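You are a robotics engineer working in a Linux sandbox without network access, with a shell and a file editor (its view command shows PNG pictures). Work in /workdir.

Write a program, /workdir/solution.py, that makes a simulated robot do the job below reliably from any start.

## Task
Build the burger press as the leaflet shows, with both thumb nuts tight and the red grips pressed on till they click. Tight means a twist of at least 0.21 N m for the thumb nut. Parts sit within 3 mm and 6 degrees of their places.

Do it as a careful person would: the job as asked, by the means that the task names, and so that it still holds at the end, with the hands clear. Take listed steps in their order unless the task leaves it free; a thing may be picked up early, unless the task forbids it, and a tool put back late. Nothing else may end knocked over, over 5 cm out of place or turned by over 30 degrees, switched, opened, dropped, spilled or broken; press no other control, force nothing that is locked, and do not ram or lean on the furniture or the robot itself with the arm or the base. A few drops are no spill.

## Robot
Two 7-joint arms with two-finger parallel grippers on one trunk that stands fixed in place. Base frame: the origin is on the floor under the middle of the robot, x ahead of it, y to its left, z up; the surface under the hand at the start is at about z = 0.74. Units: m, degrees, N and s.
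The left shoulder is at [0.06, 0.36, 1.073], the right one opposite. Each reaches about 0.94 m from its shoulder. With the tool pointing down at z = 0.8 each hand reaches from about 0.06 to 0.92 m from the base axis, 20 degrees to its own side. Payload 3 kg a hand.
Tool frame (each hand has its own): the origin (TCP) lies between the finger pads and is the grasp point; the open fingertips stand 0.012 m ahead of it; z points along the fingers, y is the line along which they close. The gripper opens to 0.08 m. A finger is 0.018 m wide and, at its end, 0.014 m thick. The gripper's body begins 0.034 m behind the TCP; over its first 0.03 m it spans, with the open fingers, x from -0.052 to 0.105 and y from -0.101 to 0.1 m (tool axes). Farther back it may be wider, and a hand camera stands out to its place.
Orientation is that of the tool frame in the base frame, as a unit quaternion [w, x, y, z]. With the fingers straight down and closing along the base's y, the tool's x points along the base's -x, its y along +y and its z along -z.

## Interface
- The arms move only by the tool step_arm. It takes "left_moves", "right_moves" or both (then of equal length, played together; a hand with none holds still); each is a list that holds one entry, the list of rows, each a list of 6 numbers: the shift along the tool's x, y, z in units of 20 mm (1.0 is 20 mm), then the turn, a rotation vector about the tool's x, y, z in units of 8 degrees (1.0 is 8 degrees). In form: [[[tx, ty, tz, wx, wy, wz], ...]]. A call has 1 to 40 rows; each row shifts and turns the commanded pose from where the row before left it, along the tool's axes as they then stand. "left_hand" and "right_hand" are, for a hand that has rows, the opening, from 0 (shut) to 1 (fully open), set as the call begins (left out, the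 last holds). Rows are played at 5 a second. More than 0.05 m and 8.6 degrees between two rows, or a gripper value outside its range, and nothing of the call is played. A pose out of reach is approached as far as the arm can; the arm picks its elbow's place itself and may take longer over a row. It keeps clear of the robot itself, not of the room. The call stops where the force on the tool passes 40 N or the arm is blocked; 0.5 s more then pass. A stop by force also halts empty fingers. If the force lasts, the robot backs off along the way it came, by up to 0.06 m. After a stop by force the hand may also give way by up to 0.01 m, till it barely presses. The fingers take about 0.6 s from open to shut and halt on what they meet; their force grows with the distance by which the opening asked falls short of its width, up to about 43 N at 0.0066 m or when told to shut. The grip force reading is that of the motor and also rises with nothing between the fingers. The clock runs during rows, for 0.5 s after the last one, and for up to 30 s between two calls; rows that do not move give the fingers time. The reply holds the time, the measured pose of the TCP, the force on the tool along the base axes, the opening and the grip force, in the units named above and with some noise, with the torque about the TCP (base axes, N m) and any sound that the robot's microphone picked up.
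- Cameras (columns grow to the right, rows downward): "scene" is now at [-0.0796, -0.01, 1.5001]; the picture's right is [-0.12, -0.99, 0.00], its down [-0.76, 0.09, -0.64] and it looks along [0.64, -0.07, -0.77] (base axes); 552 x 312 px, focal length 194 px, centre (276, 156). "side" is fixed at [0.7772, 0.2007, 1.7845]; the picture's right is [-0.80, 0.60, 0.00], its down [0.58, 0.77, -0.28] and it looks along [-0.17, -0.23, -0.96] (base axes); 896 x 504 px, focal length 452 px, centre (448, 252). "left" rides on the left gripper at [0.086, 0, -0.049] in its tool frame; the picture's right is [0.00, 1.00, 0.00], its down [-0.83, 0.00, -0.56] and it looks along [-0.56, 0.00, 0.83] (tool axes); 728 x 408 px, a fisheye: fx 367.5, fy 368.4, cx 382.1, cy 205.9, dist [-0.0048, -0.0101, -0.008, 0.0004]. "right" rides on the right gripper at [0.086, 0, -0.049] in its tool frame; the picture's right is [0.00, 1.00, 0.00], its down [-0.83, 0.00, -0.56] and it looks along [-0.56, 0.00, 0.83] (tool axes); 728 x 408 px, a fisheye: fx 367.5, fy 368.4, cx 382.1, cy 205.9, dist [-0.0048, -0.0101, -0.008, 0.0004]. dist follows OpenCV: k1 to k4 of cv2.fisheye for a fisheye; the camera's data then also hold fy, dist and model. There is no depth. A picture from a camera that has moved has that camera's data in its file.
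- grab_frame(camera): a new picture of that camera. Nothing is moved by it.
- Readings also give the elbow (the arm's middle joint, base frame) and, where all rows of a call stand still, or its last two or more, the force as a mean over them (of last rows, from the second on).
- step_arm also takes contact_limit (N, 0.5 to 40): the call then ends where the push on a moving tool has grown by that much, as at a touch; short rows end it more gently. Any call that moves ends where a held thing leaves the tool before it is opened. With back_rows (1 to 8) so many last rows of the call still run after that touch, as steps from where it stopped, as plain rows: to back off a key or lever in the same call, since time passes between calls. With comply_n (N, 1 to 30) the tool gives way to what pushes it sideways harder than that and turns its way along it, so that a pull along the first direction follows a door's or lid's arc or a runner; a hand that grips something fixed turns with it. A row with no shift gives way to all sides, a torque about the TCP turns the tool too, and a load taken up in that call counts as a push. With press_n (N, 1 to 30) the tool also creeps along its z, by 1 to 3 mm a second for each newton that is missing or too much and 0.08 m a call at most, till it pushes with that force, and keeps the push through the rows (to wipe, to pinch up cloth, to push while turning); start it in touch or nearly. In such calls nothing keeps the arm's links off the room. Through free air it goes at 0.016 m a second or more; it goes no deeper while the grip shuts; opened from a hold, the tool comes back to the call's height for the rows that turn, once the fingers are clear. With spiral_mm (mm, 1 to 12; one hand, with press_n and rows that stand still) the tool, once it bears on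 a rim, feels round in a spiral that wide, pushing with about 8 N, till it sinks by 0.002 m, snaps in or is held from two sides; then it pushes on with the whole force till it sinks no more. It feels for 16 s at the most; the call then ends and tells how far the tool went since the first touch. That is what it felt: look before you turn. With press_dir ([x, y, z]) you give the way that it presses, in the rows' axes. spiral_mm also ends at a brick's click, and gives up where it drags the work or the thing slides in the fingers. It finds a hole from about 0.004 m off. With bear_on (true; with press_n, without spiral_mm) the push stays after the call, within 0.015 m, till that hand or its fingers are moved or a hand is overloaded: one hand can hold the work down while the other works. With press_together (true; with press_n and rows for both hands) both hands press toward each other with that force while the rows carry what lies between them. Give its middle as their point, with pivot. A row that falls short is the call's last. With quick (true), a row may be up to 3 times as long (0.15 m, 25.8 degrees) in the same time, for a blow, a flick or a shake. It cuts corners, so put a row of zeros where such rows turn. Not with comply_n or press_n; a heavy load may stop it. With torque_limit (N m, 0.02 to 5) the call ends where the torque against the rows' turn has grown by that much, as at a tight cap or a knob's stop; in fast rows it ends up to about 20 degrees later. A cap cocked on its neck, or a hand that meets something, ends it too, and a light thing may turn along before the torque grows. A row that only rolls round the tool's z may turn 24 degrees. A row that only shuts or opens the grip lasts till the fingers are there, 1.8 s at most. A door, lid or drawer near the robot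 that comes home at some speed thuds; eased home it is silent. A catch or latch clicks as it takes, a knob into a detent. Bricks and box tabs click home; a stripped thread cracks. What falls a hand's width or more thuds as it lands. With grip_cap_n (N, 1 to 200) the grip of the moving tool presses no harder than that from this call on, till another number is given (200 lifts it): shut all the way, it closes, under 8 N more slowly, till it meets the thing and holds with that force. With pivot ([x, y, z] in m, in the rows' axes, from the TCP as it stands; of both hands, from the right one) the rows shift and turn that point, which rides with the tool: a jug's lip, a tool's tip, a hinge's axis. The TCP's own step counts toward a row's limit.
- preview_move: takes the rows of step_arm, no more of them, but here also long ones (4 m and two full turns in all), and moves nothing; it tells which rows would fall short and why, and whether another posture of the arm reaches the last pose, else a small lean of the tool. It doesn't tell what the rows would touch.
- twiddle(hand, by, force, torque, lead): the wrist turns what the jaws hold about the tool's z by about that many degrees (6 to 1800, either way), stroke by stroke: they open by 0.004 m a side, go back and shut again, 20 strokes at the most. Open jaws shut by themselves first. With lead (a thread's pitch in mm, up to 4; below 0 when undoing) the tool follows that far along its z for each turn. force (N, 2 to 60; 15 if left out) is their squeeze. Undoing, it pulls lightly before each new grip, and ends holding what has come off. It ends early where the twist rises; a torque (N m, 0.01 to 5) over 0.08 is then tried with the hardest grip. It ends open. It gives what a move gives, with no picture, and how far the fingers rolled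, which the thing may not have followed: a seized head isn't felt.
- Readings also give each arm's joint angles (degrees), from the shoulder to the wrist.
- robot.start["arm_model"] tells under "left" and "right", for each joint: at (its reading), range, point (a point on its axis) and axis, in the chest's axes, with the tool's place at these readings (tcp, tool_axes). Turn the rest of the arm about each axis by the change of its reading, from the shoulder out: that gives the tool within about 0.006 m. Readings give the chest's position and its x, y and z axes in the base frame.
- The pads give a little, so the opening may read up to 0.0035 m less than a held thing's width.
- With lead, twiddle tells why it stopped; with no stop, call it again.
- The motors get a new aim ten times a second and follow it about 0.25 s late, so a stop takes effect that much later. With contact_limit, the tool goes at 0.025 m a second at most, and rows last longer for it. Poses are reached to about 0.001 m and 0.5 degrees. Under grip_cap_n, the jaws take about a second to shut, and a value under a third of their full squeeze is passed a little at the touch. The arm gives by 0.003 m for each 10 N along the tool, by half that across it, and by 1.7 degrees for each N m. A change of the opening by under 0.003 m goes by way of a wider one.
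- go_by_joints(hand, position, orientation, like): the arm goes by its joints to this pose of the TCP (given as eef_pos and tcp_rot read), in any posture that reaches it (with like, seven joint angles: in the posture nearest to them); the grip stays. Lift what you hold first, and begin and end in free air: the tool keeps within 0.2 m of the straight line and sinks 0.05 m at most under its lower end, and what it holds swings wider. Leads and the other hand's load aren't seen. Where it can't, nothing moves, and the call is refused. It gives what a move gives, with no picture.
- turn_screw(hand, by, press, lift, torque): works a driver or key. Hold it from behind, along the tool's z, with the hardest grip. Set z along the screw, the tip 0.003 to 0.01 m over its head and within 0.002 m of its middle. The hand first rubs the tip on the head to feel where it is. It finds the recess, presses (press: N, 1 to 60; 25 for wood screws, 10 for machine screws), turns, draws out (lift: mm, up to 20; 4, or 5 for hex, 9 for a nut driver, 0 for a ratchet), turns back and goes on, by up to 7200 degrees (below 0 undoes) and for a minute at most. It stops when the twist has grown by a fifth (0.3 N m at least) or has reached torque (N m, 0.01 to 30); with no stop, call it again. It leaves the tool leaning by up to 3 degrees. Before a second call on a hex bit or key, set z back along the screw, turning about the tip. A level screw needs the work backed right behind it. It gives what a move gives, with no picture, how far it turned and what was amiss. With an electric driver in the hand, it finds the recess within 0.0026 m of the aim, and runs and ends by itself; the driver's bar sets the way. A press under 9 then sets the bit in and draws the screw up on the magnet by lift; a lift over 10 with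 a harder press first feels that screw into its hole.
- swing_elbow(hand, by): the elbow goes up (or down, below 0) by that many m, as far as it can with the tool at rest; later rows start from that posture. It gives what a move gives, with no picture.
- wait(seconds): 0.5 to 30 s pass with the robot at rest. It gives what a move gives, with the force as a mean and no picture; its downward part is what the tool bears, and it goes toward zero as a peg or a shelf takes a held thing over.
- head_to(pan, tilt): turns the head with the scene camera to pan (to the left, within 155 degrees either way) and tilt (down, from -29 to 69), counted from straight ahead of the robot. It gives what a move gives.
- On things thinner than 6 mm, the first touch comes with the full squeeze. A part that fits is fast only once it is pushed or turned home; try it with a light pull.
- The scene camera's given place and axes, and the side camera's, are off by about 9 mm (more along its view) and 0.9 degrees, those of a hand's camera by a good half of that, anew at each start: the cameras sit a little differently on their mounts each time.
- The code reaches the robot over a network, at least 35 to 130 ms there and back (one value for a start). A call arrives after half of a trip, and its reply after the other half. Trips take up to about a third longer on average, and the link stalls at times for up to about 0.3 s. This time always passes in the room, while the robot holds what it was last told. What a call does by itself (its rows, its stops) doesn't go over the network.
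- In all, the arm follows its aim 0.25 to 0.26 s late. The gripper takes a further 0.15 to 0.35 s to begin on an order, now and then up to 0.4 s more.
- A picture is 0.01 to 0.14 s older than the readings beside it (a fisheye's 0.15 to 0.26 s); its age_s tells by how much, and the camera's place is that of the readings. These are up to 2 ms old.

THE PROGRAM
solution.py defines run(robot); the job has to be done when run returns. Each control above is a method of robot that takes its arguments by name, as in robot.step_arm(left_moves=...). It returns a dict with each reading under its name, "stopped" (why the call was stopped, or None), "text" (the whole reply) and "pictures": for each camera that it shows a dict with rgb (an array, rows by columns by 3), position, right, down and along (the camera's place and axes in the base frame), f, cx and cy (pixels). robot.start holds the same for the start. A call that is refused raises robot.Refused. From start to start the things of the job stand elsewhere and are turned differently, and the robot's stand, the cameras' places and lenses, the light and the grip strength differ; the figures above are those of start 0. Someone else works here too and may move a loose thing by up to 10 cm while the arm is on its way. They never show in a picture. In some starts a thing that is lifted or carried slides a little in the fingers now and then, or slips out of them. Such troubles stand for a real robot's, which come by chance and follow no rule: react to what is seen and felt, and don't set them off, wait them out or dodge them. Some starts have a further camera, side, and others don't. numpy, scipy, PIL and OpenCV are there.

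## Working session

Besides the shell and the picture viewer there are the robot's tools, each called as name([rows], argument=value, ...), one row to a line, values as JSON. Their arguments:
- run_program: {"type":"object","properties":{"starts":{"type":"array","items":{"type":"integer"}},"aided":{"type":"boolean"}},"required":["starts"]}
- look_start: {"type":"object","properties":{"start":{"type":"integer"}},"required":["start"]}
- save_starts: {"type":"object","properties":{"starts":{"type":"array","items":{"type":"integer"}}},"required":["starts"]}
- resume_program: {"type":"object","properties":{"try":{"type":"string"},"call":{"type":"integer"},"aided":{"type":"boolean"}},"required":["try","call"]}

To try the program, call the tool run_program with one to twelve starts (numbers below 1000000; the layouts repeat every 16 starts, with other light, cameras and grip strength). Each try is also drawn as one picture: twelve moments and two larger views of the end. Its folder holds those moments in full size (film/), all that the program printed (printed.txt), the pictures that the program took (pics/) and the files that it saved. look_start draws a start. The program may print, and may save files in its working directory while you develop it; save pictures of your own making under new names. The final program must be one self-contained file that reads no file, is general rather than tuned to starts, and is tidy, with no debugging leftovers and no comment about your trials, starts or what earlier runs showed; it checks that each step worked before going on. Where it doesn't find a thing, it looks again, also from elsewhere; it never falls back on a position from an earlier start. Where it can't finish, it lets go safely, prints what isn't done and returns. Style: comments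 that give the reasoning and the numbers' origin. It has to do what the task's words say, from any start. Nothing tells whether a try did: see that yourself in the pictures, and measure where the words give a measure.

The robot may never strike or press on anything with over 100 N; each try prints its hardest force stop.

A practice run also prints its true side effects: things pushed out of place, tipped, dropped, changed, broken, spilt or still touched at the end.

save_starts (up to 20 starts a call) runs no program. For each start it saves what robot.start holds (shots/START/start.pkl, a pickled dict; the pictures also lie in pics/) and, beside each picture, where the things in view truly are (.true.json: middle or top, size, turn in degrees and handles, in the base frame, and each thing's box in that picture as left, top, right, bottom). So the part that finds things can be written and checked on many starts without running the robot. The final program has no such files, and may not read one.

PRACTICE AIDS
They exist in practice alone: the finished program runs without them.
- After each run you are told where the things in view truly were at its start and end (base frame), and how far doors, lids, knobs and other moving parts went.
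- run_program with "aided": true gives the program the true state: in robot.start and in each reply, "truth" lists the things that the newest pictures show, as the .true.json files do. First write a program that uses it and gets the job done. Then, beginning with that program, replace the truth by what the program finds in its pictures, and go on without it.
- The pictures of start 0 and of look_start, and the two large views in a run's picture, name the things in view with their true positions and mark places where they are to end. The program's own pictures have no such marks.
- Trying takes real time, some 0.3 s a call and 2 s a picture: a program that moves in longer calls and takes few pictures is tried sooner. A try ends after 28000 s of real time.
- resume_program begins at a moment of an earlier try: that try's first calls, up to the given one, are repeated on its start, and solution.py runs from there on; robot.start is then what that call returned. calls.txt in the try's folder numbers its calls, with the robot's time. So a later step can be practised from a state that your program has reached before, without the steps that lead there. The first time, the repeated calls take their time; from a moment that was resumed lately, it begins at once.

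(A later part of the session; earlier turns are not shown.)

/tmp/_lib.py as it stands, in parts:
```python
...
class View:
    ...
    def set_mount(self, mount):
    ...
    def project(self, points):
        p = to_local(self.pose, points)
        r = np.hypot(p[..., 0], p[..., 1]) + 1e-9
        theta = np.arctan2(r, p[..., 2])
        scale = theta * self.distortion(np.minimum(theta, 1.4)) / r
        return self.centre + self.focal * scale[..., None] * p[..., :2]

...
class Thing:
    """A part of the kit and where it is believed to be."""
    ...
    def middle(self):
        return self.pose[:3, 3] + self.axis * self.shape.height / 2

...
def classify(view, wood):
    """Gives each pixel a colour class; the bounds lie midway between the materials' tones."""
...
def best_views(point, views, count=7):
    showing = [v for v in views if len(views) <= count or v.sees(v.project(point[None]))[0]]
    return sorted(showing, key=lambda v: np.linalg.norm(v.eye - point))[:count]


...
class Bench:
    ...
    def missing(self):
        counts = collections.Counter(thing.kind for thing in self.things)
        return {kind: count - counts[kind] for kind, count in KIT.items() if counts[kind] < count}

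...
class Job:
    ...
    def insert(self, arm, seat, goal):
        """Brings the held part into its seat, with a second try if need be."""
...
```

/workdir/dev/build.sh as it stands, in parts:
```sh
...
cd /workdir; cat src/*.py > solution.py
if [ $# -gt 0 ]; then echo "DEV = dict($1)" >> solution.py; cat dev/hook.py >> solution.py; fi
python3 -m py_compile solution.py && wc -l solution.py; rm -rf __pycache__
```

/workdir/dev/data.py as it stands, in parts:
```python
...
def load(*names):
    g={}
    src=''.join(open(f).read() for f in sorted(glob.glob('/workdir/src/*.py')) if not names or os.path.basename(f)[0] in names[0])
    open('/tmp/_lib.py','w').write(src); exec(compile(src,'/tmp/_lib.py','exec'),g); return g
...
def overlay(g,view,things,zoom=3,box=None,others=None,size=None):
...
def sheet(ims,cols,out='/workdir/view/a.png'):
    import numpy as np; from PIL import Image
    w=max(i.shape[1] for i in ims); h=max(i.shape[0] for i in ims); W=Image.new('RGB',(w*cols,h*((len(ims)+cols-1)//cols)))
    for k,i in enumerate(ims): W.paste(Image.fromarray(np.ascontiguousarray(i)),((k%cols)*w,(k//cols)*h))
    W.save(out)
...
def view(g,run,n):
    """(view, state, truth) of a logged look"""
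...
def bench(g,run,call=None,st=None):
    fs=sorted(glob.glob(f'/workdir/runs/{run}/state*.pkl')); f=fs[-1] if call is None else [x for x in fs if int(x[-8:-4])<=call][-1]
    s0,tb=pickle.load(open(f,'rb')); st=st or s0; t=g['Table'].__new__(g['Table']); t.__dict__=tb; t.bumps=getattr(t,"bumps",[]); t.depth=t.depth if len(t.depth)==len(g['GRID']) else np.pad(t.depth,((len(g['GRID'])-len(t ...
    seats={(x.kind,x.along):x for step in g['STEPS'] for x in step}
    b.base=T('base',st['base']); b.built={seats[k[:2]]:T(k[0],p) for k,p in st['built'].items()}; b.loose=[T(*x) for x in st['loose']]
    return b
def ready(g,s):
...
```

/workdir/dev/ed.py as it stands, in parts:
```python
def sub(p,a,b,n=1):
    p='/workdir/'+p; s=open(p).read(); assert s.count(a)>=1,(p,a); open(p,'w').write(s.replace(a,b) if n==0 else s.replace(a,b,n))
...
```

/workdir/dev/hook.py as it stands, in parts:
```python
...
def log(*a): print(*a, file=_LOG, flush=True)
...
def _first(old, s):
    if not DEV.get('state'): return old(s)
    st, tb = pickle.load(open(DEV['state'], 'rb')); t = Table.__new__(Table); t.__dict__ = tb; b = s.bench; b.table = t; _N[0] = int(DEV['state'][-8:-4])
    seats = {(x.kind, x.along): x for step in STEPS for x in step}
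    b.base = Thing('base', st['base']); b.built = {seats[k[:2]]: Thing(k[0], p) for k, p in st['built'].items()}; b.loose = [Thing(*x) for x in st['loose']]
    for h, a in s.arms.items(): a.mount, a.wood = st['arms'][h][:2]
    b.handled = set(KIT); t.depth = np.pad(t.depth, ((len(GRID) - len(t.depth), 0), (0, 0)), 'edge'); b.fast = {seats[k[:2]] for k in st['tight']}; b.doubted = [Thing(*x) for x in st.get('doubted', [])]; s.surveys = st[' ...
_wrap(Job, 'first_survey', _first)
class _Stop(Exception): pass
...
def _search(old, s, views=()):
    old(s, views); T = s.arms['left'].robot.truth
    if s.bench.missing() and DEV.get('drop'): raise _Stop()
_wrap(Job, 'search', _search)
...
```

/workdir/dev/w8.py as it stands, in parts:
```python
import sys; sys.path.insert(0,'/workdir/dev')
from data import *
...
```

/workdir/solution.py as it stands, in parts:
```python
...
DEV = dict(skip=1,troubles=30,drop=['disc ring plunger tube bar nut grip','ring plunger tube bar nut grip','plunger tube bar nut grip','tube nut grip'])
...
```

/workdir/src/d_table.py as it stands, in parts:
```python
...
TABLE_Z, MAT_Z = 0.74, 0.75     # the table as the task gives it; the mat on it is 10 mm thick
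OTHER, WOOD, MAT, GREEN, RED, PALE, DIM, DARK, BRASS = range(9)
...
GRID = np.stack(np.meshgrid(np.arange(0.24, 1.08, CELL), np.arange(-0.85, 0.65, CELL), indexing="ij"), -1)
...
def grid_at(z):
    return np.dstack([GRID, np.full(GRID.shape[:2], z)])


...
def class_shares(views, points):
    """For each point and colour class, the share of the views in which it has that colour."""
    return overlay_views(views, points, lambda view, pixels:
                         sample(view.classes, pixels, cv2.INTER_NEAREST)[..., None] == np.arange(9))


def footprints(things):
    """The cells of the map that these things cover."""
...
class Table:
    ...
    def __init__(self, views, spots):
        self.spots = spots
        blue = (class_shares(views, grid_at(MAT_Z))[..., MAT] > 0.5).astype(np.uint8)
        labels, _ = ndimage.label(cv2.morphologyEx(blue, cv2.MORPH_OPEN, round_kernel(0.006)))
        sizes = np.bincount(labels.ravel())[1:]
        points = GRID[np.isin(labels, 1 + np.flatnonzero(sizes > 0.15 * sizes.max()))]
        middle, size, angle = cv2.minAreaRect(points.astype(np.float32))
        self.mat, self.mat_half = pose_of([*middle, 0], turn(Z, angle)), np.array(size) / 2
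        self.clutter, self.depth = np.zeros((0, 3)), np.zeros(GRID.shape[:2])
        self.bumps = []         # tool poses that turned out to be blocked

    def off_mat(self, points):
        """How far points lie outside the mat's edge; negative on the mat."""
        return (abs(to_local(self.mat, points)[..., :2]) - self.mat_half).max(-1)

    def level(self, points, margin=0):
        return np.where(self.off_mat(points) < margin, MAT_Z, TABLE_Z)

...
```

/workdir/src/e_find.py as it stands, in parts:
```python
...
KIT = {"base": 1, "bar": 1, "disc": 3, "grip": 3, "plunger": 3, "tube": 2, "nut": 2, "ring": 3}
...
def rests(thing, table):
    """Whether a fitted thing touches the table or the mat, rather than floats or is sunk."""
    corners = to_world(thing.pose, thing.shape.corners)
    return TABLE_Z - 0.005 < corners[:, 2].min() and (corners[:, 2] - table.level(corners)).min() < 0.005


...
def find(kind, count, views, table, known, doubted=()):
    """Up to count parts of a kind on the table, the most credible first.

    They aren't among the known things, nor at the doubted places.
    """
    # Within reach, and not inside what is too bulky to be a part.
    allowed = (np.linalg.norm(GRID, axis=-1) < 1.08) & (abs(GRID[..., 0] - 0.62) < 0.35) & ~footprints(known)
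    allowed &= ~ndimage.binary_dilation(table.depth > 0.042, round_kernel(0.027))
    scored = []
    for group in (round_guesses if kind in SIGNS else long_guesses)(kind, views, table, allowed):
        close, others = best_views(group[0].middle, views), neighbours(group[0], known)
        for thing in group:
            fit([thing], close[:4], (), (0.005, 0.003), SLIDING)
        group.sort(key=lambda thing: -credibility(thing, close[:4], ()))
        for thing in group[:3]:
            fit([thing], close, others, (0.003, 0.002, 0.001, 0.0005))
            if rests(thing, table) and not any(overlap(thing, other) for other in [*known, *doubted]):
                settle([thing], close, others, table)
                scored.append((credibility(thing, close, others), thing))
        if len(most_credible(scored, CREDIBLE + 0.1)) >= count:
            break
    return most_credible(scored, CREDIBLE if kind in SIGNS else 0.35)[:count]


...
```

View /workdir/view/a.png

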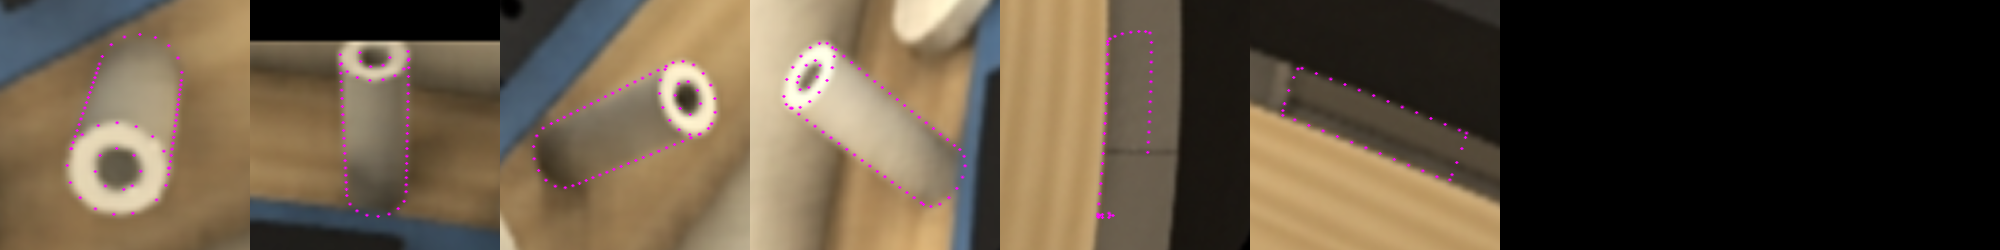

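```bash
cd /workdir; python3 - <<'E'
import sys; sys.path.insert(0,'/workdir/dev')
from ed import *
f='src/d_table.py'
sub(f,'''        self.bumps = []         # tool poses that turned out to be blocked
''','''        self.bumps = []         # tool poses that turned out to be blocked
        # The table begins where most of the strip in front of the robot has its colour.
        wood = class_shares(views, grid_at(TABLE_Z))[:, abs(GRID[0, :, 1]) < 0.25, WOOD]
        self.edge = GRID[np.argmax(np.median(wood, axis=1) > 0.5), 0, 0]
''')
sub('src/e_find.py',"allowed = (np.linalg.norm(GRID, axis=-1) < 1.08) & (abs(GRID[..., 0] - 0.62) < 0.35) & ~footprints(known)",
"allowed = (np.linalg.norm(GRID, axis=-1) < 1.08) & (GRID[..., 0] > table.edge + 0.02) & (GRID[..., 0] < 0.97)\n    allowed &= ~footprints(known)")
sub('src/e_find.py','''    return TABLE_Z - 0.005 < corners[:, 2].min() and (corners[:, 2] - table.level(corners)).min() < 0.005''',
'''    return (thing.middle[0] > table.edge + 0.01 and corners[:, 2].min() > TABLE_Z - 0.005
            and (corners[:, 2] - table.level(corners)).min() < 0.005)''')
sub('dev/data.py',"t.bumps=getattr(t,\"bumps\",[]);","t.bumps=getattr(t,\"bumps\",[]); t.edge=getattr(t,'edge',.3);")
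sub('dev/hook.py',"b.handled = set(KIT);","b.handled = set(KIT); t.edge = getattr(t, 'edge', .3);")
sub('dev/hook.py','''    if s.bench.missing() and DEV.get('drop'): raise _Stop()''','''    if s.bench.missing() and DEV.get('drop'): log('LOST', s.bench.missing()); raise _Stop()''')
E
cat > /tmp/e.py <<'E'
import sys; sys.path.insert(0,'/workdir/dev')
from data import *
g=load(); globals().update(g)
print([(s,round(float(ready(g,s)[2].edge),3)) for s in map(int,sys.argv[1:])])
E
export OMP_NUM_THREADS=1 OPENBLAS_NUM_THREADS=1; (python3 /tmp/e.py 16 17 18 19 20 21 22 24 25 26 27 28 29 30 31 & sleep 2; cd dev; python3 t11.py 23; wait)
cd /workdir; dev/build.sh "skip=1,troubles=30,most=2,p=.7,drop=['disc ring bar','plunger tube grip','ring plunger nut','disc bar grip','plunger bar nut','ring tube grip']"
```

```text
[(16, 0.24), (17, 0.24), (18, 0.288), (19, 0.288), (20, 0.288), (21, 0.24), (22, 0.24), (24, 0.24), (25, 0.24), (26, 0.288), (27, 0.288), (28, 0.339), (29, 0.24), (30, 0.24), (31, 0.24)]
23 23s   []
2180 solution.py
```

run_program(starts=[88,89,90,91,92,93,94,95,96,98], aided=true)

```text
start 88: the program ran to its end; ended at 2029 s after 1092 calls; force stops 0; side effects: none; picture: runs/024_start88/film.png
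truly, at the start (base frame, m): press base middle [0.588, -0.27, 0.815], turned -90.0 degrees; mould disc middle [0.563, -0.07, 0.755], turned -90.0 degrees; mould ring middle [0.473, -0.066, 0.76], turned -120.0 degrees; plunger middle [0.756, -0.649, 0.796], turned -25.0 degrees; mould disc middle [0.655, -0.044, 0.755], turned 71.0 degrees; mould ring middle [0.772, 0.112, 0.77], turned -117.0 degrees; plunger middle [0.527, -0.652, 0.796], turned -86.0 degrees; mould disc middle [0.739, 0.023, 0.755], turned 107.0 degrees; mould ring middle [0.594, 0.144, 0.767], turned -66.0 degrees; plunger middle [0.652, -0.504, 0.796], turned 44.0 degrees; bridge bar middle [0.795, -0.257, 0.756], turned -88.0 degrees; spacer tube middle [0.68, -0.249, 0.785], turned -112.0 degrees; spacer tube middle [0.551, 0.009, 0.785], turned -153.0 degrees; palm grip middle [0.844, -0.495, 0.76], turned 83.0 degrees; palm grip middle [0.557, -0.573, 0.766], turned 39.0 degrees; palm grip middle [0.761, -0.57, 0.766], turned 151.0 degrees
truly, at the end (base frame, m): press base middle [0.586, -0.271, 0.815], turned -90.0 degrees; mould disc middle [0.586, -0.349, 0.774], turned -93.0 degrees; mould ring middle [0.587, -0.349, 0.789], turned -166.0 degrees; plunger middle [0.587, -0.35, 0.826], turned 27.0 degrees; mould disc middle [0.586, -0.271, 0.774], turned 38.0 degrees; mould ring middle [0.587, -0.193, 0.789], turned -127.0 degrees; plunger middle [0.588, -0.194, 0.826], turned 2.0 degrees; mould disc middle [0.587, -0.194, 0.774], turned 127.0 degrees; mould ring middle [0.587, -0.271, 0.789], turned -60.0 degrees; plunger middle [0.587, -0.271, 0.826], turned 79.0 degrees; bridge bar middle [0.587, -0.271, 0.845], turned -90.0 degrees; spacer tube middle [0.588, -0.146, 0.804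], turned -153.0 degrees; spacer tube middle [0.585, -0.396, 0.804], turned 161.0 degrees; palm grip middle [0.653, -0.011, 0.766], turned 119.0 degrees; palm grip middle [0.587, -0.271, 0.877], turned 64.0 degrees; palm grip middle [0.588, -0.194, 0.877], turned -135.0 degrees
Looking the table over again: the ring slipped.
Looking the table over again: the plunger DROPPED phase 2 row 0/17.
Looking the table over again: the plunger DROPPED phase 1 row 5/8.
Looking the table over again: the bar DROPPED phase 2 row 0/13.
Looking the table over again: the bar DROPPED phase 2 row 0/2.
Looking the table over again: the grip has slid too far in the fingers.
Looking the table over again: the grip won't go into its place.
Looking the table over again: the grip won't go into its place.
Looking the table over again: the grip isn't where it was.
Looking the table over again: the grip isn't where it was.
Looking the table over again: the grip isn't where it was.
Looking the table over again: the grip won't go into its place.
Looking the table over again: the grip isn't where it was.
Not done: 1 x grip

start 89: the program ran to its end; ended at 1537 s after 835 calls; force stops 0; side effects: none; picture: runs/024_start89/film.png
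truly, at the start (base frame, m): press base middle [0.588, 0.03, 0.815], turned -90.0 degrees; mould disc middle [0.701, 0.145, 0.755], turned 36.0 degrees; mould ring middle [0.473, 0.236, 0.76], turned 118.0 degrees; plunger middle [0.475, -0.014, 0.791], turned 122.0 degrees; mould disc middle [0.591, 0.25, 0.755], turned -34.0 degrees; mould ring middle [0.66, 0.379, 0.77], turned 176.0 degrees; plunger middle [0.64, -0.359, 0.796], turned 83.0 degrees; mould disc middle [0.743, 0.236, 0.755], turned -90.0 degrees; mould ring middle [0.674, 0.225, 0.77], turned -89.0 degrees; plunger middle [0.641, -0.271, 0.796], turned -79.0 degrees; bridge bar middle [0.785, 0.047, 0.756], turned 93.0 degrees; spacer tube middle [0.515, 0.401, 0.785], turned 146.0 degrees; spacer tube middle [0.661, -0.2, 0.785], turned 109.0 degrees; palm grip middle [0.726, -0.211, 0.766], turned 147.0 degrees; palm grip middle [0.654, -0.151, 0.766], turned -18.0 degrees; palm grip middle [0.553, -0.186, 0.766], turned 22.0 degrees
truly, at the end (base frame, m): press base middle [0.586, 0.03, 0.815], turned -91.0 degrees; mould disc middle [0.586, 0.03, 0.774], turned 16.0 degrees; mould ring middle [0.586, 0.108, 0.789], turned 116.0 degrees; plunger middle [0.587, 0.108, 0.826], turned 71.0 degrees; mould disc middle [0.585, -0.048, 0.774], turned -10.0 degrees; mould ring middle [0.586, 0.029, 0.789], turned 134.0 degrees; plunger middle [0.586, 0.03, 0.826], turned 107.0 degrees; mould disc middle [0.587, 0.108, 0.774], turned -126.0 degrees; mould ring middle [0.585, -0.048, 0.789], turned -72.0 degrees; plunger middle [0.585, -0.048, 0.826], turned -37.0 degrees; bridge bar middle [0.586, 0.03, 0.845], turned 90.0 degrees; spacer tube middle [0.588, 0.155, 0.804], turned 107.0 degrees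; spacer tube middle [0.585, -0.095, 0.804], turned 105.0 degrees; palm grip middle [0.586, 0.03, 0.877], turned 180.0 degrees; palm grip middle [0.585, -0.048, 0.877], turned -40.0 degrees; palm grip middle [0.587, 0.108, 0.877], turned 57.0 degrees
Looking the table over again: the ring DROPPED phase 1 row 6/8.
Looking the table over again: the ring DROPPED phase 3 row 1/3.
Looking the table over again: the tube DROPPED phase 3 row 4/6.
Looking the table over again: the tube DROPPED phase 1 row 1/5.
Looking the table over again: the tube isn't where it was.
Looking the table over again: the grip DROPPED phase 1 row 1/4.
Looking the table over again: the grip isn't where it was.
Looking the table over again: the grip DROPPED phase 3 row 6/8.
The press is built.

start 90: the program ran to its end; ended at 1108 s after 654 calls; force stops 0; side effects: none; picture: runs/024_start90/film.png
truly, at the start (base frame, m): press base middle [0.638, -0.07, 0.815], turned -90.0 degrees; mould disc middle [0.551, 0.141, 0.755], turned -135.0 degrees; mould ring middle [0.618, 0.24, 0.77], turned -90.0 degrees; plunger middle [0.619, -0.442, 0.796], turned 14.0 degrees; mould disc middle [0.716, 0.124, 0.755], turned -146.0 degrees; mould ring middle [0.613, 0.32, 0.77], turned 82.0 degrees; plunger middle [0.526, -0.093, 0.791], turned -104.0 degrees; mould disc middle [0.793, 0.136, 0.755], turned -90.0 degrees; mould ring middle [0.717, 0.215, 0.77], turned 159.0 degrees; plunger middle [0.829, -0.333, 0.796], turned 72.0 degrees; bridge bar middle [0.818, -0.07, 0.756], turned -89.0 degrees; spacer tube middle [0.88, -0.214, 0.775], turned 74.0 degrees; spacer tube middle [0.839, 0.226, 0.785], turned -30.0 degrees; palm grip middle [0.838, -0.437, 0.766],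 turned 111.0 degrees; palm grip middle [0.695, -0.32, 0.766], turned 160.0 degrees; palm grip middle [0.734, -0.442, 0.766], turned -92.0 degrees
truly, at the end (base frame, m): press base middle [0.638, -0.07, 0.815], turned -90.0 degrees; mould disc middle [0.638, -0.148, 0.774], turned -179.0 degrees; mould ring middle [0.638, -0.07, 0.789], turned -120.0 degrees; plunger middle [0.638, 0.008, 0.826], turned 44.0 degrees; mould disc middle [0.638, 0.008, 0.774], turned -83.0 degrees; mould ring middle [0.638, 0.008, 0.789], turned 36.0 degrees; plunger middle [0.638, -0.148, 0.826], turned -64.0 degrees; mould disc middle [0.637, -0.07, 0.774], turned -162.0 degrees; mould ring middle [0.638, -0.148, 0.789], turned 145.0 degrees; plunger middle [0.638, -0.07, 0.826], turned 104.0 degrees; bridge bar middle [0.638, -0.07, 0.845], turned -90.0 degrees; spacer tube middle [0.638, -0.195, 0.804], turned 133.0 degrees; spacer tube middle [0.637, 0.054, 0.804], turned -76.0 degrees; palm grip middle [0.638, -0.148, 0.877], turned 104.0 degrees; palm grip middle [0.638, -0.07, 0.877], turned 179.0 degrees; palm grip middle [0.638, 0.008, 0.877], turned 56.0 degrees
Looking the table over again: the disc DROPPED phase 1 row 4/6.
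Looking the table over again: the disc DROPPED phase 3 row 1/4.
Looking the table over again: the ring slipped.
Looking the table over again: the bar slipped.
The press is built.

start 91: the program ran to its end; ended at 2484 s after 1300 calls; force stops 0; side effects: none; picture: runs/024_start91/film.png
truly, at the start (base frame, m): press base middle [0.514, -0.116, 0.811], turned -138.0 degrees; mould disc middle [0.576, 0.218, 0.755], turned -96.0 degrees; mould ring middle [0.522, 0.14, 0.76], turned -166.0 degrees; plunger middle [0.529, -0.378, 0.792], turned 176.0 degrees; mould disc middle [0.756, -0.095, 0.755], turned -80.0 degrees; mould ring middle [0.687, 0.238, 0.77], turned 87.0 degrees; plunger middle [0.711, -0.221, 0.796], turned -75.0 degrees; mould disc middle [0.633, 0.096, 0.755], turned 95.0 degrees; mould ring middle [0.802, 0.184, 0.77], turned -90.0 degrees; plunger middle [0.847, -0.463, 0.796], turned -171.0 degrees; bridge bar middle [0.818, -0.12, 0.756], turned -89.0 degrees; spacer tube middle [0.838, 0.267, 0.785], turned 139.0 degrees; spacer tube middle [0.819, 0.065, 0.785], turned 110.0 degrees; palm grip middle [0.828, -0.383, 0.766], turned -107.0 degrees; palm grip middle [0.516, -0.3, 0.756], turned -97.0 degrees; palm grip middle [0.737, -0.396, 0.766], turned -18.0 degrees
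truly, at the end (base frame, m): press base middle [0.51, -0.119, 0.811], turned -138.0 degrees; mould disc middle [0.57, -0.066, 0.773], turned -91.0 degrees; mould ring middle [0.453, -0.171, 0.782], turned 145.0 degrees; plunger middle [0.451, -0.171, 0.819], turned -153.0 degrees; mould disc middle [0.512, -0.118, 0.77], turned -47.0 degrees; mould ring middle [0.57, -0.066, 0.788], turned 82.0 degrees; plunger middle [0.509, -0.119, 0.822], turned -88.0 degrees; mould disc middle [0.454, -0.17, 0.767], turned 67.0 degrees; mould ring middle [0.511, -0.119, 0.785], turned -115.0 degrees; plunger middle [0.569, -0.066, 0.825], turned -66.0 degrees; bridge bar middle [0.509, -0.119, 0.841], turned -138.0 degrees; spacer tube middle [0.604, -0.035, 0.805], turned 78.0 degrees; spacer tube middle [0.417, -0.201, 0.795], turned 38.0 degrees; palm grip middle [0.449, -0.172, 0.87], turned -7.0 degrees; palm grip middle [0.567, -0.067, 0.876], turned 83.0 degrees; palm grip middle [0.507, -0.12, 0.873], turned 65.0 degrees
Looking the table over again: the plunger DROPPED phase 2 row 0/17.
Looking the table over again: the plunger hasn't stayed in its place.
Looking the table over again: the plunger DROPPED phase 2 row 0/17.
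Looking the table over again: the grip DROPPED phase 1 row 3/4.
Looking the table over again: the grip DROPPED phase 1 row 8/10.
Looking the table over again: the grip won't go into its place.
Looking the table over again: the grip won't go into its place.
Looking the table over again: the grip isn't where it was.
Looking the table over again: the grip isn't where it was.
Looking the table over again: the grip isn't where it was.
Looking the table over again: the grip isn't where it was.
Looking the table over again: the grip isn't where it was.
Looking the table over again: the grip isn't where it was.
Looking the table over again: the grip isn't where it was.
Looking the table over again: the grip won't go into its place.
Looking the table over again: the grip isn't where it was.
Looking the table over again: the grip hasn't stayed in its place.
The press is built.

start 92: the program ran to its end; ended at 1408 s after 741 calls; force stops 0; side effects: press nut1 on the floor; press ring2 was dropped, not set down; press plunger2 was dropped, not set down; press plunger1 was dropped, not set down; press ring1 was dropped, not set down; picture: runs/024_start92/film.png
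truly, at the start (base frame, m): press base middle [0.688, -0.07, 0.815], turned -90.0 degrees; mould disc middle [0.53, -0.123, 0.746], turned -171.0 degrees; mould ring middle [0.793, 0.045, 0.77], turned -51.0 degrees; plunger middle [0.614, -0.445, 0.796], turned -123.0 degrees; mould disc middle [0.529, 0.012, 0.746], turned 80.0 degrees; mould ring middle [0.568, 0.154, 0.76], turned -136.0 degrees; plunger middle [0.68, -0.268, 0.796], turned -62.0 degrees; mould disc middle [0.691, 0.132, 0.755], turned 61.0 degrees; mould ring middle [0.822, 0.296, 0.77], turned 47.0 degrees; plunger middle [0.864, -0.362, 0.796], turned 93.0 degrees; bridge bar middle [0.868, -0.07, 0.756], turned -89.0 degrees; spacer tube middle [0.821, -0.183, 0.785], turned -59.0 degrees; spacer tube middle [0.805, -0.142, 0.785], turned 150.0 degrees; palm grip middle [0.573, -0.333, 0.756], turned 151.0 degrees; palm grip middle [0.733, -0.456, 0.766], turned 94.0 degrees; palm grip middle [0.739, -0.382, 0.766], turned -180.0 degrees
truly, at the end (base frame, m): press base middle [0.687, -0.071, 0.815], turned -90.0 degrees; mould disc middle [0.687, -0.071, 0.774], turned 170.0 degrees; mould ring middle [0.687, -0.149, 0.789], turned -62.0 degrees; plunger middle [0.687, -0.071, 0.826], turned -85.0 degrees; mould disc middle [0.687, -0.149, 0.774], turned 104.0 degrees; mould ring middle [0.686, -0.071, 0.789], turned -132.0 degrees; plunger middle [0.687, -0.149, 0.826], turned 46.0 degrees; mould disc middle [0.687, 0.007, 0.774], turned 83.0 degrees; mould ring middle [0.688, 0.008, 0.789], turned 123.0 degrees; plunger middle [0.688, 0.008, 0.826], turned -30.0 degrees; bridge bar middle [0.687, -0.07, 0.845], turned -90.0 degrees; spacer tube middle [0.688, 0.055, 0.804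], turned -28.0 degrees; spacer tube middle [0.688, -0.196, 0.804], turned 119.0 degrees; palm grip middle [0.573, -0.333, 0.756], turned 151.0 degrees; palm grip middle [0.733, -0.456, 0.766], turned 94.0 degrees; palm grip middle [0.739, -0.382, 0.766], turned -180.0 degrees
Looking the table over again: the ring DROPPED phase 1 row 7/11.
Looking the table over again: the ring DROPPED phase 2 row 0/22.
Looking the table over again: the plunger DROPPED phase 1 row 0/3.
Looking the table over again: the plunger DROPPED phase 1 row 8/11.
Looking the table over again: the nut DROPPED phase 1 row 3/6.
Looking the table over again: the nut DROPPED phase 1 row 12/14.
dev stop

start 93: the program ran to its end; ended at 1586 s after 888 calls; force stops 0; side effects: none; picture: runs/024_start93/film.png
truly, at the start (base frame, m): press base middle [0.588, -0.12, 0.815], turned -90.0 degrees; mould disc middle [0.403, 0.004, 0.746], turned 128.0 degrees; mould ring middle [0.775, 0.252, 0.77], turned -82.0 degrees; plunger middle [0.562, -0.36, 0.796], turned -179.0 degrees; mould disc middle [0.631, 0.075, 0.755], turned -31.0 degrees; mould ring middle [0.66, 0.263, 0.77], turned 180.0 degrees; plunger middle [0.48, -0.128, 0.792], turned -1.0 degrees; mould disc middle [0.518, 0.271, 0.755], turned -69.0 degrees; mould ring middle [0.545, 0.105, 0.77], turned 103.0 degrees; plunger middle [0.476, -0.419, 0.787], turned -162.0 degrees; bridge bar middle [0.768, -0.12, 0.756], turned -89.0 degrees; spacer tube middle [0.741, 0.121, 0.785], turned 55.0 degrees; spacer tube middle [0.668, -0.085, 0.785], turned -162.0 degrees; palm grip middle [0.574, -0.488, 0.766], turned 133.0 degrees; palm grip middle [0.783, -0.466, 0.766], turned 101.0 degrees; palm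 grip middle [0.645, -0.479, 0.766], turned 118.0 degrees
truly, at the end (base frame, m): press base middle [0.586, -0.122, 0.815], turned -91.0 degrees; mould disc middle [0.586, -0.123, 0.774], turned 26.0 degrees; mould ring middle [0.586, -0.044, 0.789], turned -168.0 degrees; plunger middle [0.586, -0.044, 0.826], turned -161.0 degrees; mould disc middle [0.585, -0.2, 0.774], turned 57.0 degrees; mould ring middle [0.587, -0.123, 0.789], turned 177.0 degrees; plunger middle [0.585, -0.2, 0.826], turned -16.0 degrees; mould disc middle [0.587, -0.044, 0.774], turned -63.0 degrees; mould ring middle [0.585, -0.2, 0.789], turned 13.0 degrees; plunger middle [0.587, -0.123, 0.826], turned -117.0 degrees; bridge bar middle [0.504, -0.118, 0.756], turned -91.0 degrees; spacer tube middle [0.588, 0.003, 0.804], turned 72.0 degrees; spacer tube middle [0.584, -0.247, 0.804], turned 154.0 degrees; palm grip middle [0.574, -0.488, 0.766], turned 133.0 degrees; palm grip middle [0.783, -0.466, 0.766], turned 101.0 degrees; palm grip middle [0.645, -0.479, 0.766], turned 118.0 degrees
Looking the table over again: the disc DROPPED phase 3 row 6/7.
Looking the table over again: the disc DROPPED phase 1 row 5/6.
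Looking the table over again: the ring slipped.
Looking the table over again: the plunger slipped.
Looking the table over again: the plunger slipped.
Looking the table over again: the bar DROPPED phase 1 row 5/6.
Looking the table over again: the bar DROPPED phase 1 row 0/2.
Looking the table over again: the bar can't be got at.
Looking the table over again: the bar can't be got at.
Looking the table over again: the bar can't be got at.
Looking the table over again: the bar can't be got at.
Looking the table over again: the bar can't be got at.
Looking the table over again: the bar can't be got at.
Looking the table over again: the bar can't be got at.
Looking the table over again: the bar can't be got at.
Looking the table over again: the bar can't be got at.
Looking the table over again: the bar can't be got at.
Not done: 1 x bar, 2 x nut, 3 x grip

start 94: the program ran to its end; ended at 1261 s after 709 calls; force stops 0; side effects: none; picture: runs/024_start94/film.png
truly, at the start (base frame, m): press base middle [0.53, -0.18, 0.815], turned -64.0 degrees; mould disc middle [0.648, 0.084, 0.755], turned 142.0 degrees; mould ring middle [0.568, 0.14, 0.77], turned -90.0 degrees; plunger middle [0.563, -0.375, 0.796], turned -90.0 degrees; mould disc middle [0.486, 0.08, 0.752], turned -162.0 degrees; mould ring middle [0.596, 0.223, 0.77], turned -163.0 degrees; plunger middle [0.567, -0.507, 0.796], turned -64.0 degrees; mould disc middle [0.743, 0.036, 0.755], turned -90.0 degrees; mould ring middle [0.783, 0.203, 0.77], turned 0.0 degrees; plunger middle [0.829, -0.455, 0.791], turned 82.0 degrees; bridge bar middle [0.768, -0.17, 0.756], turned -89.0 degrees; spacer tube middle [0.513, 0.017, 0.785], turned -83.0 degrees; spacer tube middle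 [0.701, -0.078, 0.785], turned 8.0 degrees; palm grip middle [0.468, -0.445, 0.756], turned -132.0 degrees; palm grip middle [0.826, -0.388, 0.756], turned -30.0 degrees; palm grip middle [0.691, -0.2, 0.766], turned -148.0 degrees
truly, at the end (base frame, m): press base middle [0.516, -0.184, 0.815], turned -62.0 degrees; mould disc middle [0.557, -0.252, 0.777], turned 92.0 degrees; mould ring middle [0.555, -0.253, 0.791], turned -134.0 degrees; plunger middle [0.551, -0.254, 0.829], turned -58.0 degrees; mould disc middle [0.52, -0.184, 0.774], turned 116.0 degrees; mould ring middle [0.518, -0.184, 0.789], turned 179.0 degrees; plunger middle [0.478, -0.116, 0.824], turned -5.0 degrees; mould disc middle [0.484, -0.115, 0.772], turned 8.0 degrees; mould ring middle [0.482, -0.115, 0.786], turned 10.0 degrees; plunger middle [0.514, -0.185, 0.826], turned -84.0 degrees; bridge bar middle [0.513, -0.184, 0.845], turned -62.0 degrees; spacer tube middle [0.576, -0.295, 0.808], turned -124.0 degrees; spacer tube middle [0.459, -0.074, 0.8], turned 5.0 degrees; palm grip middle [0.509, -0.186, 0.876], turned -51.0 degrees; palm grip middle [0.473, -0.117, 0.874], turned 79.0 degrees; palm grip middle [0.546, -0.254, 0.879], turned -145.0 degrees
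Looking the table over again: the ring slipped.
Looking the table over again: the plunger DROPPED phase 1 row 11/13.
Looking the table over again: the plunger slipped.
Looking the table over again: the nut DROPPED phase 3 row 3/5.
Looking the table over again: the nut DROPPED phase 2 row 0/29.
The press is built.

start 95: the program ran to its end; ended at 1438 s after 828 calls; force stops 0; side effects: none; picture: runs/024_start95/film.png
truly, at the start (base frame, m): press base middle [0.588, 0.03, 0.815], turned -90.0 degrees; mould disc middle [0.534, 0.282, 0.755], turned -1.0 degrees; mould ring middle [0.532, 0.389, 0.77], turned -5.0 degrees; plunger middle [0.563, -0.175, 0.796], turned -90.0 degrees; mould disc middle [0.642, 0.262, 0.755], turned -35.0 degrees; mould ring middle [0.692, 0.081, 0.77], turned -159.0 degrees; plunger middle [0.475, -0.054, 0.791], turned 35.0 degrees; mould disc middle [0.768, 0.276, 0.755], turned -81.0 degrees; mould ring middle [0.473, 0.171, 0.76], turned -23.0 degrees; plunger middle [0.765, -0.171, 0.796], turned -157.0 degrees; bridge bar middle [0.768, 0.03, 0.756], turned -89.0 degrees; spacer tube middle [0.482, 0.243, 0.775], turned -86.0 degrees; spacer tube middle [0.638, -0.216, 0.785], turned -149.0 degrees; palm grip middle [0.581, -0.319, 0.766], turned -145.0 degrees; palm grip middle [0.785, -0.289, 0.766], turned 2.0 degrees; palm grip middle [0.664, -0.278, 0.766], turned 111.0 degrees
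truly, at the end (base frame, m): press base middle [0.587, 0.03, 0.815], turned -90.0 degrees; mould disc middle [0.587, 0.03, 0.774], turned 29.0 degrees; mould ring middle [0.587, 0.03, 0.789], turned -39.0 degrees; plunger middle [0.586, 0.03, 0.826], turned -82.0 degrees; mould disc middle [0.587, 0.108, 0.774], turned -33.0 degrees; mould ring middle [0.587, -0.048, 0.789], turned -180.0 degrees; plunger middle [0.587, 0.108, 0.826], turned 84.0 degrees; mould disc middle [0.587, -0.048, 0.774], turned -106.0 degrees; mould ring middle [0.586, 0.108, 0.789], turned -16.0 degrees; plunger middle [0.586, -0.048, 0.826], turned -129.0 degrees; bridge bar middle [0.587, 0.031, 0.845], turned -90.0 degrees; spacer tube middle [0.587, 0.156, 0.804], turned -92.0 degrees; spacer tube middle [0.587, -0.095, 0.804], turned 119.0 degrees; palm grip middle [0.586, 0.03, 0.877], turned -100.0 degrees; palm grip middle [0.587, 0.108, 0.877], turned 44.0 degrees; palm grip middle [0.586, -0.048, 0.877], turned 168.0 degrees
Looking the table over again: the ring isn't where it was.
Looking the table over again: the ring DROPPED phase 2 row 0/22.
Looking the table over again: the ring DROPPED phase 3 row 0/3.
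Looking the table over again: the ring slipped.
Looking the table over again: the plunger slipped.
Looking the table over again: the tube DROPPED phase 1 row 4/5.
Looking the table over again: the tube slipped.
Looking the table over again: the grip DROPPED phase 2 row 0/4.
The press is built.

start 96: the program ran to its end; ended at 1468 s after 796 calls; force stops 0; side effects: none; picture: runs/024_start96/film.png
truly, at the start (base frame, m): press base middle [0.506, -0.018, 0.813], turned -1.0 degrees; mould disc middle [0.426, 0.113, 0.746], turned -98.0 degrees; mould ring middle [0.532, 0.321, 0.77], turned 55.0 degrees; plunger middle [0.57, -0.239, 0.796], turned -115.0 degrees; mould disc middle [0.626, 0.132, 0.755], turned -7.0 degrees; mould ring middle [0.644, 0.26, 0.77], turned -77.0 degrees; plunger middle [0.503, -0.379, 0.796], turned -135.0 degrees; mould disc middle [0.726, 0.146, 0.755], turned 87.0 degrees; mould ring middle [0.756, 0.245, 0.77], turned -73.0 degrees; plunger middle [0.603, -0.133, 0.796], turned -149.0 degrees; bridge bar middle [0.763, -0.078, 0.756], turned -89.0 degrees; spacer tube middle [0.698, 0.003, 0.785], turned 8.0 degrees; spacer tube middle [0.505, -0.237, 0.785], turned 146.0 degrees; palm grip middle [0.674, -0.459, 0.766], turned 163.0 degrees; palm grip middle [0.749, -0.433, 0.766], turned -2.0 degrees; palm grip middle [0.69, -0.096, 0.766], turned 75.0 degrees
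truly, at the end (base frame, m): press base middle [0.505, -0.018, 0.813], turned -1.0 degrees; mould disc middle [0.429, -0.018, 0.77], turned -158.0 degrees; mould ring middle [0.429, -0.018, 0.784], turned 42.0 degrees; plunger middle [0.584, -0.019, 0.826], turned -125.0 degrees; mould disc middle [0.506, -0.018, 0.772], turned -16.0 degrees; mould ring middle [0.505, -0.018, 0.786], turned -96.0 degrees; plunger middle [0.428, -0.018, 0.822], turned -42.0 degrees; mould disc middle [0.584, -0.019, 0.774], turned 53.0 degrees; mould ring middle [0.584, -0.02, 0.788], turned -135.0 degrees; plunger middle [0.505, -0.018, 0.824], turned -108.0 degrees; bridge bar middle [0.505, -0.018, 0.842], turned -1.0 degrees; spacer tube middle [0.38, -0.017, 0.798], turned 77.0 degrees; spacer tube middle [0.63, -0.02, 0.804], turned 123.0 degrees; palm grip middle [0.503, -0.018, 0.874], turned -84.0 degrees; palm grip middle [0.427, -0.018, 0.872], turned 44.0 degrees; palm grip middle [0.583, -0.019, 0.876], turned 23.0 degrees
Looking the table over again: the disc isn't where it was.
Looking the table over again: the disc DROPPED phase 2 row 0/24.
Looking the table over again: the disc DROPPED phase 1 row 9/12.
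Looking the table over again: the ring DROPPED phase 1 row 6/8.
Looking the table over again: the ring DROPPED phase 3 row 2/9.
Looking the table over again: the bar DROPPED phase 3 row 6/12.
Looking the table over again: the bar DROPPED phase 1 row 14/18.
The press is built.

start 98: the program ran to its end; ended at 1505 s after 828 calls; force stops 0; side effects: press plunger2 was dropped, not set down; press ring1 was dropped, not set down; press plunger0 was dropped, not set down; picture: runs/024_start98/film.png
truly, at the start (base frame, m): press base middle [0.638, -0.27, 0.815], turned -90.0 degrees; mould disc middle [0.742, -0.148, 0.755], turned 36.0 degrees; mould ring middle [0.679, -0.048, 0.77], turned -140.0 degrees; plunger middle [0.516, -0.576, 0.787], turned -22.0 degrees; mould disc middle [0.54, 0.008, 0.752], turned 170.0 degrees; mould ring middle [0.701, 0.093, 0.77], turned 71.0 degrees; plunger middle [0.758, -0.586, 0.796], turned -132.0 degrees; mould disc middle [0.805, -0.004, 0.755], turned 93.0 degrees; mould ring middle [0.799, 0.095, 0.77], turned 141.0 degrees; plunger middle [0.675, -0.562, 0.796], turned 160.0 degrees; bridge bar middle [0.818, -0.27, 0.756], turned -89.0 degrees; spacer tube middle [0.729, -0.32, 0.785], turned -131.0 degrees; spacer tube middle [0.512, -0.166, 0.749], turned -91.0 degrees; palm grip middle [0.771, -0.667, 0.766], turned -136.0 degrees; palm grip middle [0.846, -0.568, 0.766], turned -138.0 degrees; palm grip middle [0.517, -0.44, 0.756], turned 74.0 degrees
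truly, at the end (base frame, m): press base middle [0.631, -0.321, 0.815], turned -86.0 degrees; mould disc middle [0.631, -0.321, 0.774], turned 21.0 degrees; mould ring middle [0.635, -0.399, 0.789], turned 165.0 degrees; plunger middle [0.635, -0.4, 0.826], turned 102.0 degrees; mould disc middle [0.636, -0.399, 0.774], turned -176.0 degrees; mould ring middle [0.631, -0.322, 0.789], turned 105.0 degrees; plunger middle [0.631, -0.322, 0.826], turned -79.0 degrees; mould disc middle [0.626, -0.243, 0.774], turned 151.0 degrees; mould ring middle [0.626, -0.244, 0.789], turned 137.0 degrees; plunger middle [0.626, -0.243, 0.826], turned 104.0 degrees; bridge bar middle [0.631, -0.321, 0.845], turned -86.0 degrees; spacer tube middle [0.638, -0.446, 0.804], turned -171.0 degrees; spacer tube middle [0.623, -0.196, 0.804], turned -134.0 degrees; palm grip middle [0.631, -0.322, 0.877], turned -29.0 degrees; palm grip middle [0.635, -0.4, 0.877], turned -80.0 degrees; palm grip middle [0.626, -0.243, 0.877], turned 142.0 degrees
Looking the table over again: the ring DROPPED phase 1 row 5/9.
Looking the table over again: the ring DROPPED phase 1 row 5/6.
Looking the table over again: the plunger DROPPED phase 1 row 8/12.
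Looking the table over again: the plunger DROPPED phase 1 row 3/7.
Looking the table over again: the nut DROPPED phase 1 row 3/6.
Looking the table over again: the nut hasn't stayed in its place.
Looking the table over again: the nut DROPPED phase 1 row 20/23.
The press is built.
```

```bash
cd /workdir; n=$(grep -n "PLAN call.*grip" runs/024_start88/log.txt | sed -n 3p | cut -d: -f1); tail -n +$n runs/024_start88/log.txt | grep -E "PLAN|TROUBLE|LOOSE|HOLD|LOWER|STOCK" | cut -c1-175 | head -70
```

```text
PLAN call 634 grip [84.6, -49.4, 75.7] -0.078 right cost 6.4 0.6s tilt 20 pitch 8 at [0.0, 0.0, 25.0] open 0.056 drag 0.000 goal [58.6, -34.9, 86.1]
  LOOSE v185 grip moved [-0.3, 0.1, -0.1] cred 0.67 ERR [1.2, 0.8, -3.4] tilt 26.6/139
  LOOSE v186 grip moved [0.0, 0.0, -0.1] cred 0.46 ERR [1.2, 0.8, -3.5] tilt 26.6/139
  HOLD v187 grip SLID foot by [9.9, 1.1, -0.6] [-0.0, 10.5, -0.0] agr 0.39 ERR [-0.7, -5.4, -1.5] tilt 10.2/160
TROUBLE the grip has slid too far in the fingers
  HOLD v188 grip SLID foot by [-15.4, -0.7, 2.0] [0.2, -29.1, 0.0] agr 0.50 ERR [0.1, 2.2, -6.3] tilt 19.0/160
  LOOSE v189 grip moved [2.7, -1.5, -0.0] cred 0.57 ERR [-0.3, 0.5, 2.0] tilt 10.4/180
STOCK v203 missing {} 4s ba59,-27 gr58,0
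PLAN call 682 grip [57.6, 0.0, 76.6] -0.078 right cost 2.1 2.0s tilt 0 pitch -0 at [0.0, 0.0, 25.0] open 0.056 drag 0.000 goal [58.6, -34.9, 86.1]
  LOOSE v204 grip moved [-0.7, -0.1, 0.0] cred 0.58 ERR [-0.8, 0.3, 0.0] tilt 0.0/180
  LOOSE v205 grip moved [-0.0, 0.1, 0.0] cred 0.41 ERR [-0.8, 0.4, 0.0] tilt 0.0/180
  HOLD v206 grip SLID foot by [0.8, 0.9, -6.4] [-0.0, -23.9, -0.0] agr 0.69 ERR [-2.5, -7.3, 4.7] tilt 24.0/179
  HOLD v207 grip  foot by [0.0, -0.2, -0.0] [-0.0, -0.0, -0.0] agr 0.63 ERR [2.3, -5.1, 7.2] tilt 0.2/156
TROUBLE the grip won't go into its place
  HOLD v208 grip  foot by [-0.1, -0.0, -0.0] [-0.0, -0.0, -0.0] agr 0.64 ERR [3.7, -2.8, 6.8] tilt 0.2/156
TROUBLE the right hand didn't get all the way down
STOCK v222 missing {} 7s ba59,-27 gr57,0
PLAN call 740 grip [57.4, 0.2, 76.6] -0.078 right cost 2.1 2.1s tilt 0 pitch -0 at [0.0, 0.0, 25.0] open 0.056 drag 0.000 goal [58.6, -34.9, 86.1]
  LOOSE v223 grip moved [-0.3, 0.2, 0.0] cred 0.59 ERR [0.1, 0.6, 0.0] tilt 0.0/180
  LOOSE v224 grip moved [-0.0, 0.1, 0.0] cred 0.42 ERR [0.1, 0.7, 0.0] tilt 0.0/180
  HOLD v225 grip SLID foot by [1.4, 0.9, -5.7] [-0.7, -24.0, -0.0] agr 0.65 ERR [-1.8, -6.7, 4.3] tilt 24.2/180
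  HOLD v226 grip  foot by [-0.1, -0.0, -0.0] [-0.0, 0.0, -0.0] agr 0.57 ERR [-3.3, -4.1, 7.6] tilt 0.2/156
TROUBLE the grip won't go into its place
  HOLD v227 grip  foot by [-0.1, -0.0, 0.0] [-0.0, 0.0, -0.0] agr 0.60 ERR [3.2, -4.1, 7.0] tilt 0.2/156
TROUBLE the right hand didn't get all the way down
STOCK v241 missing {} 4s ba59,-27 gr57,0/180
PLAN call 802 grip [57.3, 0.2, 76.6] RELAY left cost 142.7 44.6s tilt 20 pitch -160 at [-1.7, 0.0, 15.3] open 0.056 drag 0.000 goal [57.3, 1.3, 78.2]
  LOOSE v242 grip moved [-0.0, -1.2, 0.1] cred 0.67 ERR [0.6, -1.2, 0.3] tilt 177.5/180
  LOOSE v243 grip moved [-0.1, -0.0, 0.2] cred 0.61 ERR [0.5, -1.3, 0.4] tilt 176.5/180
  HOLD v244 grip  foot by [1.0, 0.4, -0.0] [0.0, 0.0, 0.0] agr 0.33 ERR [0.6, 0.3, 0.3] tilt 138.8/142
  LOOSE v245 grip moved [1.1, -0.1, -0.0] cred 0.36 ERR [1.1, 14.9, 3.5] tilt 138.6/180
PLAN call 821 grip [57.4, 0.2, 76.9] RELAY right cost 13.5 10.8s tilt 24 pitch 120 at [7.8, 0.0, 15.5] open 0.048 drag 0.000 goal [42.0, -7.3, 75.2]
TROUBLE the grip isn't where it was
  LOOSE v246 grip moved [0.0, -5.1, -0.0] cred 0.21 ERR [1.1, 9.8, 3.5] tilt 138.5/180
STOCK v260 missing {} 23s ba59,-27 gr57,-1/179
PLAN call 853 grip [57.3, -1.3, 76.6] RELAY left cost 142.7 31.2s tilt 20 pitch -160 at [-1.7, 0.0, 15.3] open 0.056 drag 0.000 goal [57.3, 1.3, 78.2]
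  LOOSE v261 grip moved [0.3, -0.7, 0.1] cred 0.66 ERR [0.4, -0.9, 0.4] tilt 177.1/180
  LOOSE v262 grip moved [0.1, 0.0, 0.1] cred 0.59 ERR [0.5, -0.8, 0.5] tilt 176.5/180
  HOLD v263 grip  foot by [1.4, 0.5, -0.0] [-0.0, 0.0, -0.0] agr 0.35 ERR [0.7, 0.9, 0.4] tilt 138.7/142
  LOOSE v264 grip moved [0.5, 1.3, 0.0] cred 0.41 ERR [0.5, 15.3, 3.5] tilt 138.8/180
PLAN call 874 grip [57.3, 0.3, 76.9] RELAY right cost 21.5 9.3s tilt 24 pitch 120 at [7.8, 0.0, 15.5] open 0.048 drag 0.000 goal [42.0, -7.6, 75.2]
TROUBLE the grip isn't where it was
  LOOSE v265 grip moved [2.8, -8.9, -0.0] cred 0.25 ERR [3.2, 6.4, 3.5] tilt 139.1/180
STOCK v279 missing {} 25s ba59,-27 gr57,-1/179
PLAN call 907 grip [57.3, -1.2, 76.6] RELAY left cost 142.7 26.8s tilt 19 pitch -160 at [-1.7, 0.0, 15.3] open 0.056 drag 0.000 goal [57.3, 1.6, 78.2]
  LOOSE v280 grip moved [0.6, -0.8, 0.1] cred 0.65 ERR [0.5, -0.6, 0.2] tilt 176.7/180
  LOOSE v281 grip moved [0.1, 0.0, 0.1] cred 0.57 ERR [0.5, -0.5, 0.3] tilt 176.1/180
  HOLD v282 grip SLID foot by [0.4, 0.6, -2.0] [-0.1, 7.7, -0.0] agr 0.42 ERR [0.7, 2.9, 1.4] tilt 146.8/143
  LOOSE v283 grip moved [3.8, 0.5, -0.1] cred 0.37 ERR [2.8, 20.5, 3.4] tilt 138.8/180
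PLAN call 927 grip [57.7, 0.5, 76.9] RELAY right cost 13.0 10.6s tilt 24 pitch 120 at [7.8, 0.0, 15.5] open 0.048 drag 0.000 goal [42.0, -7.3, 75.2]
TROUBLE the grip isn't where it was
  LOOSE v284 grip moved [-6.9, -6.8, 0.0] cred 0.27 ERR [-4.0, 13.7, 3.4] tilt 138.1/180
STOCK v298 missing {} 21s ba59,-27 gr57,-1
PLAN call 960 grip [57.5, -1.5, 76.6] -0.078 right cost 2.1 1.8s tilt 0 pitch -0 at [0.0, 0.0, 25.0] open 0.056 drag 0.000 goal [58.6, -34.9, 86.1]
  LOOSE v299 grip moved [-0.5, -0.3, 0.0] cred 0.58 ERR [0.1, -0.1, 0.0] tilt 0.0/180
  LOOSE v300 grip moved [0.0, 0.1, 0.0] cred 0.43 ERR [0.1, -0.0, 0.0] tilt 0.0/180
  HOLD v301 grip SLID foot by [0.8, 0.8, -6.3] [0.1, -25.1, -0.0] agr 0.64 ERR [-2.7, -7.9, 4.7] tilt 25.1/178
  HOLD v302 grip  foot by [-0.1, -0.0, -0.0] [-0.0, -0.0, -0.0] agr 0.62 ERR [3.3, -3.8, 7.5] tilt 0.2/155
TROUBLE the grip won't go into its place
  HOLD v303 grip  foot by [-0.1, 0.1, 0.0] [-0.0, -0.0, -0.0] agr 0.64 ERR [0.4, -4.6, 6.9] tilt 0.3/155
TROUBLE the right hand didn't get all the way down
STOCK v317 missing {} 24s ba59,-27 gr58,-3/180
PLAN call 1022 grip [57.6, -2.5, 76.6] RELAY left cost 142.7 26.2s tilt 20 pitch 160 at [1.7, 0.0, 15.3] open 0.056 drag 0.000 goal [45.8, -2.9, 77.2]
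  LOOSE v318 grip moved [0.4, -0.3, -0.1] cred 0.75 ERR [0.3, -0.7, 0.0] tilt 178.4/180
  LOOSE v319 grip moved [-0.1, -0.3, 0.1] cred 0.64 ERR [0.3, -1.0, 0.1] tilt 179.7/180
  HOLD v320 grip  foot by [5.0, 0.6, 0.0] [0.0, -0.0, -0.1] agr 0.64 ERR [2.1, 0.7, 4.2] tilt 138.8/139
TROUBLE the grip isn't where it was
  LOOSE v321 grip moved [6.6, 6.7, -0.0] cred 0.44 ERR [-1.4, -2.3, 3.4] tilt 139.4/180
STOCK v335 missing {} 24s ba59,-27 gr47,-1/180
PLAN call 1068 grip [47.3, -1.3, 75.6] RELAY left cost 142.7 23.7s tilt 20 pitch -160 at [-1.7, 0.0, 15.3] open 0.056 drag 0.000 goal [65.4, 1.3, 78.2]
```

```bash
cd /workdir; cat > dev/w9.py <<'E'
import sys; sys.path.insert(0,'/workdir/dev')
from data import *
g=load(); globals().update(g); np.set_printoptions(suppress=True,precision=1,linewidth=200)
def surveys(run):
    import re
    return [int(m) for m in re.findall(r'STOCK v(\d+)',open(f'/workdir/runs/{run}/log.txt').read())]
def views(run,n,count=14): return [view(g,run,k) for k in range(n-count+1,n+1)]
if __name__=='__main__':
  ims=[]
  for run,n,xy in (('024_start88',14,(.846,-.494)),('024_start88',203,(.576,0))):
    V=views(run,n); st=view(g,run,n+1)[1]; vs=[v for v,_,_ in V]
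    for v in vs: v.set_mount(st['arms'][v.hand][0]); classify(v,st['arms'][v.hand][1])
    t=min([Thing(*x) for x in st['loose']],key=lambda t:np.linalg.norm(t.middle[:2]-xy))
    ims+=[overlay(g,v,[t],size=250) for v in best_views(t.middle,vs)]
  for k in (185,186,204,205,206,242,243):
    v,st,tr=view(g,'024_start88',k); c=[x['centre'] for x in tr if 'grip' in x['name']]; c=min(c,key=lambda c:np.linalg.norm(c-v.tool[:3,3])); u=v.project(np.array([c]))[0]; r=.03*367/np.linalg.norm(v.eye-c)
    ims.append(overlay(g,v,[],box=(u[0]-r,u[1]-r,2*r,2*r),size=250))
  sheet(ims,7)
E
python3 dev/w9.py
```

```text
(no output)
```

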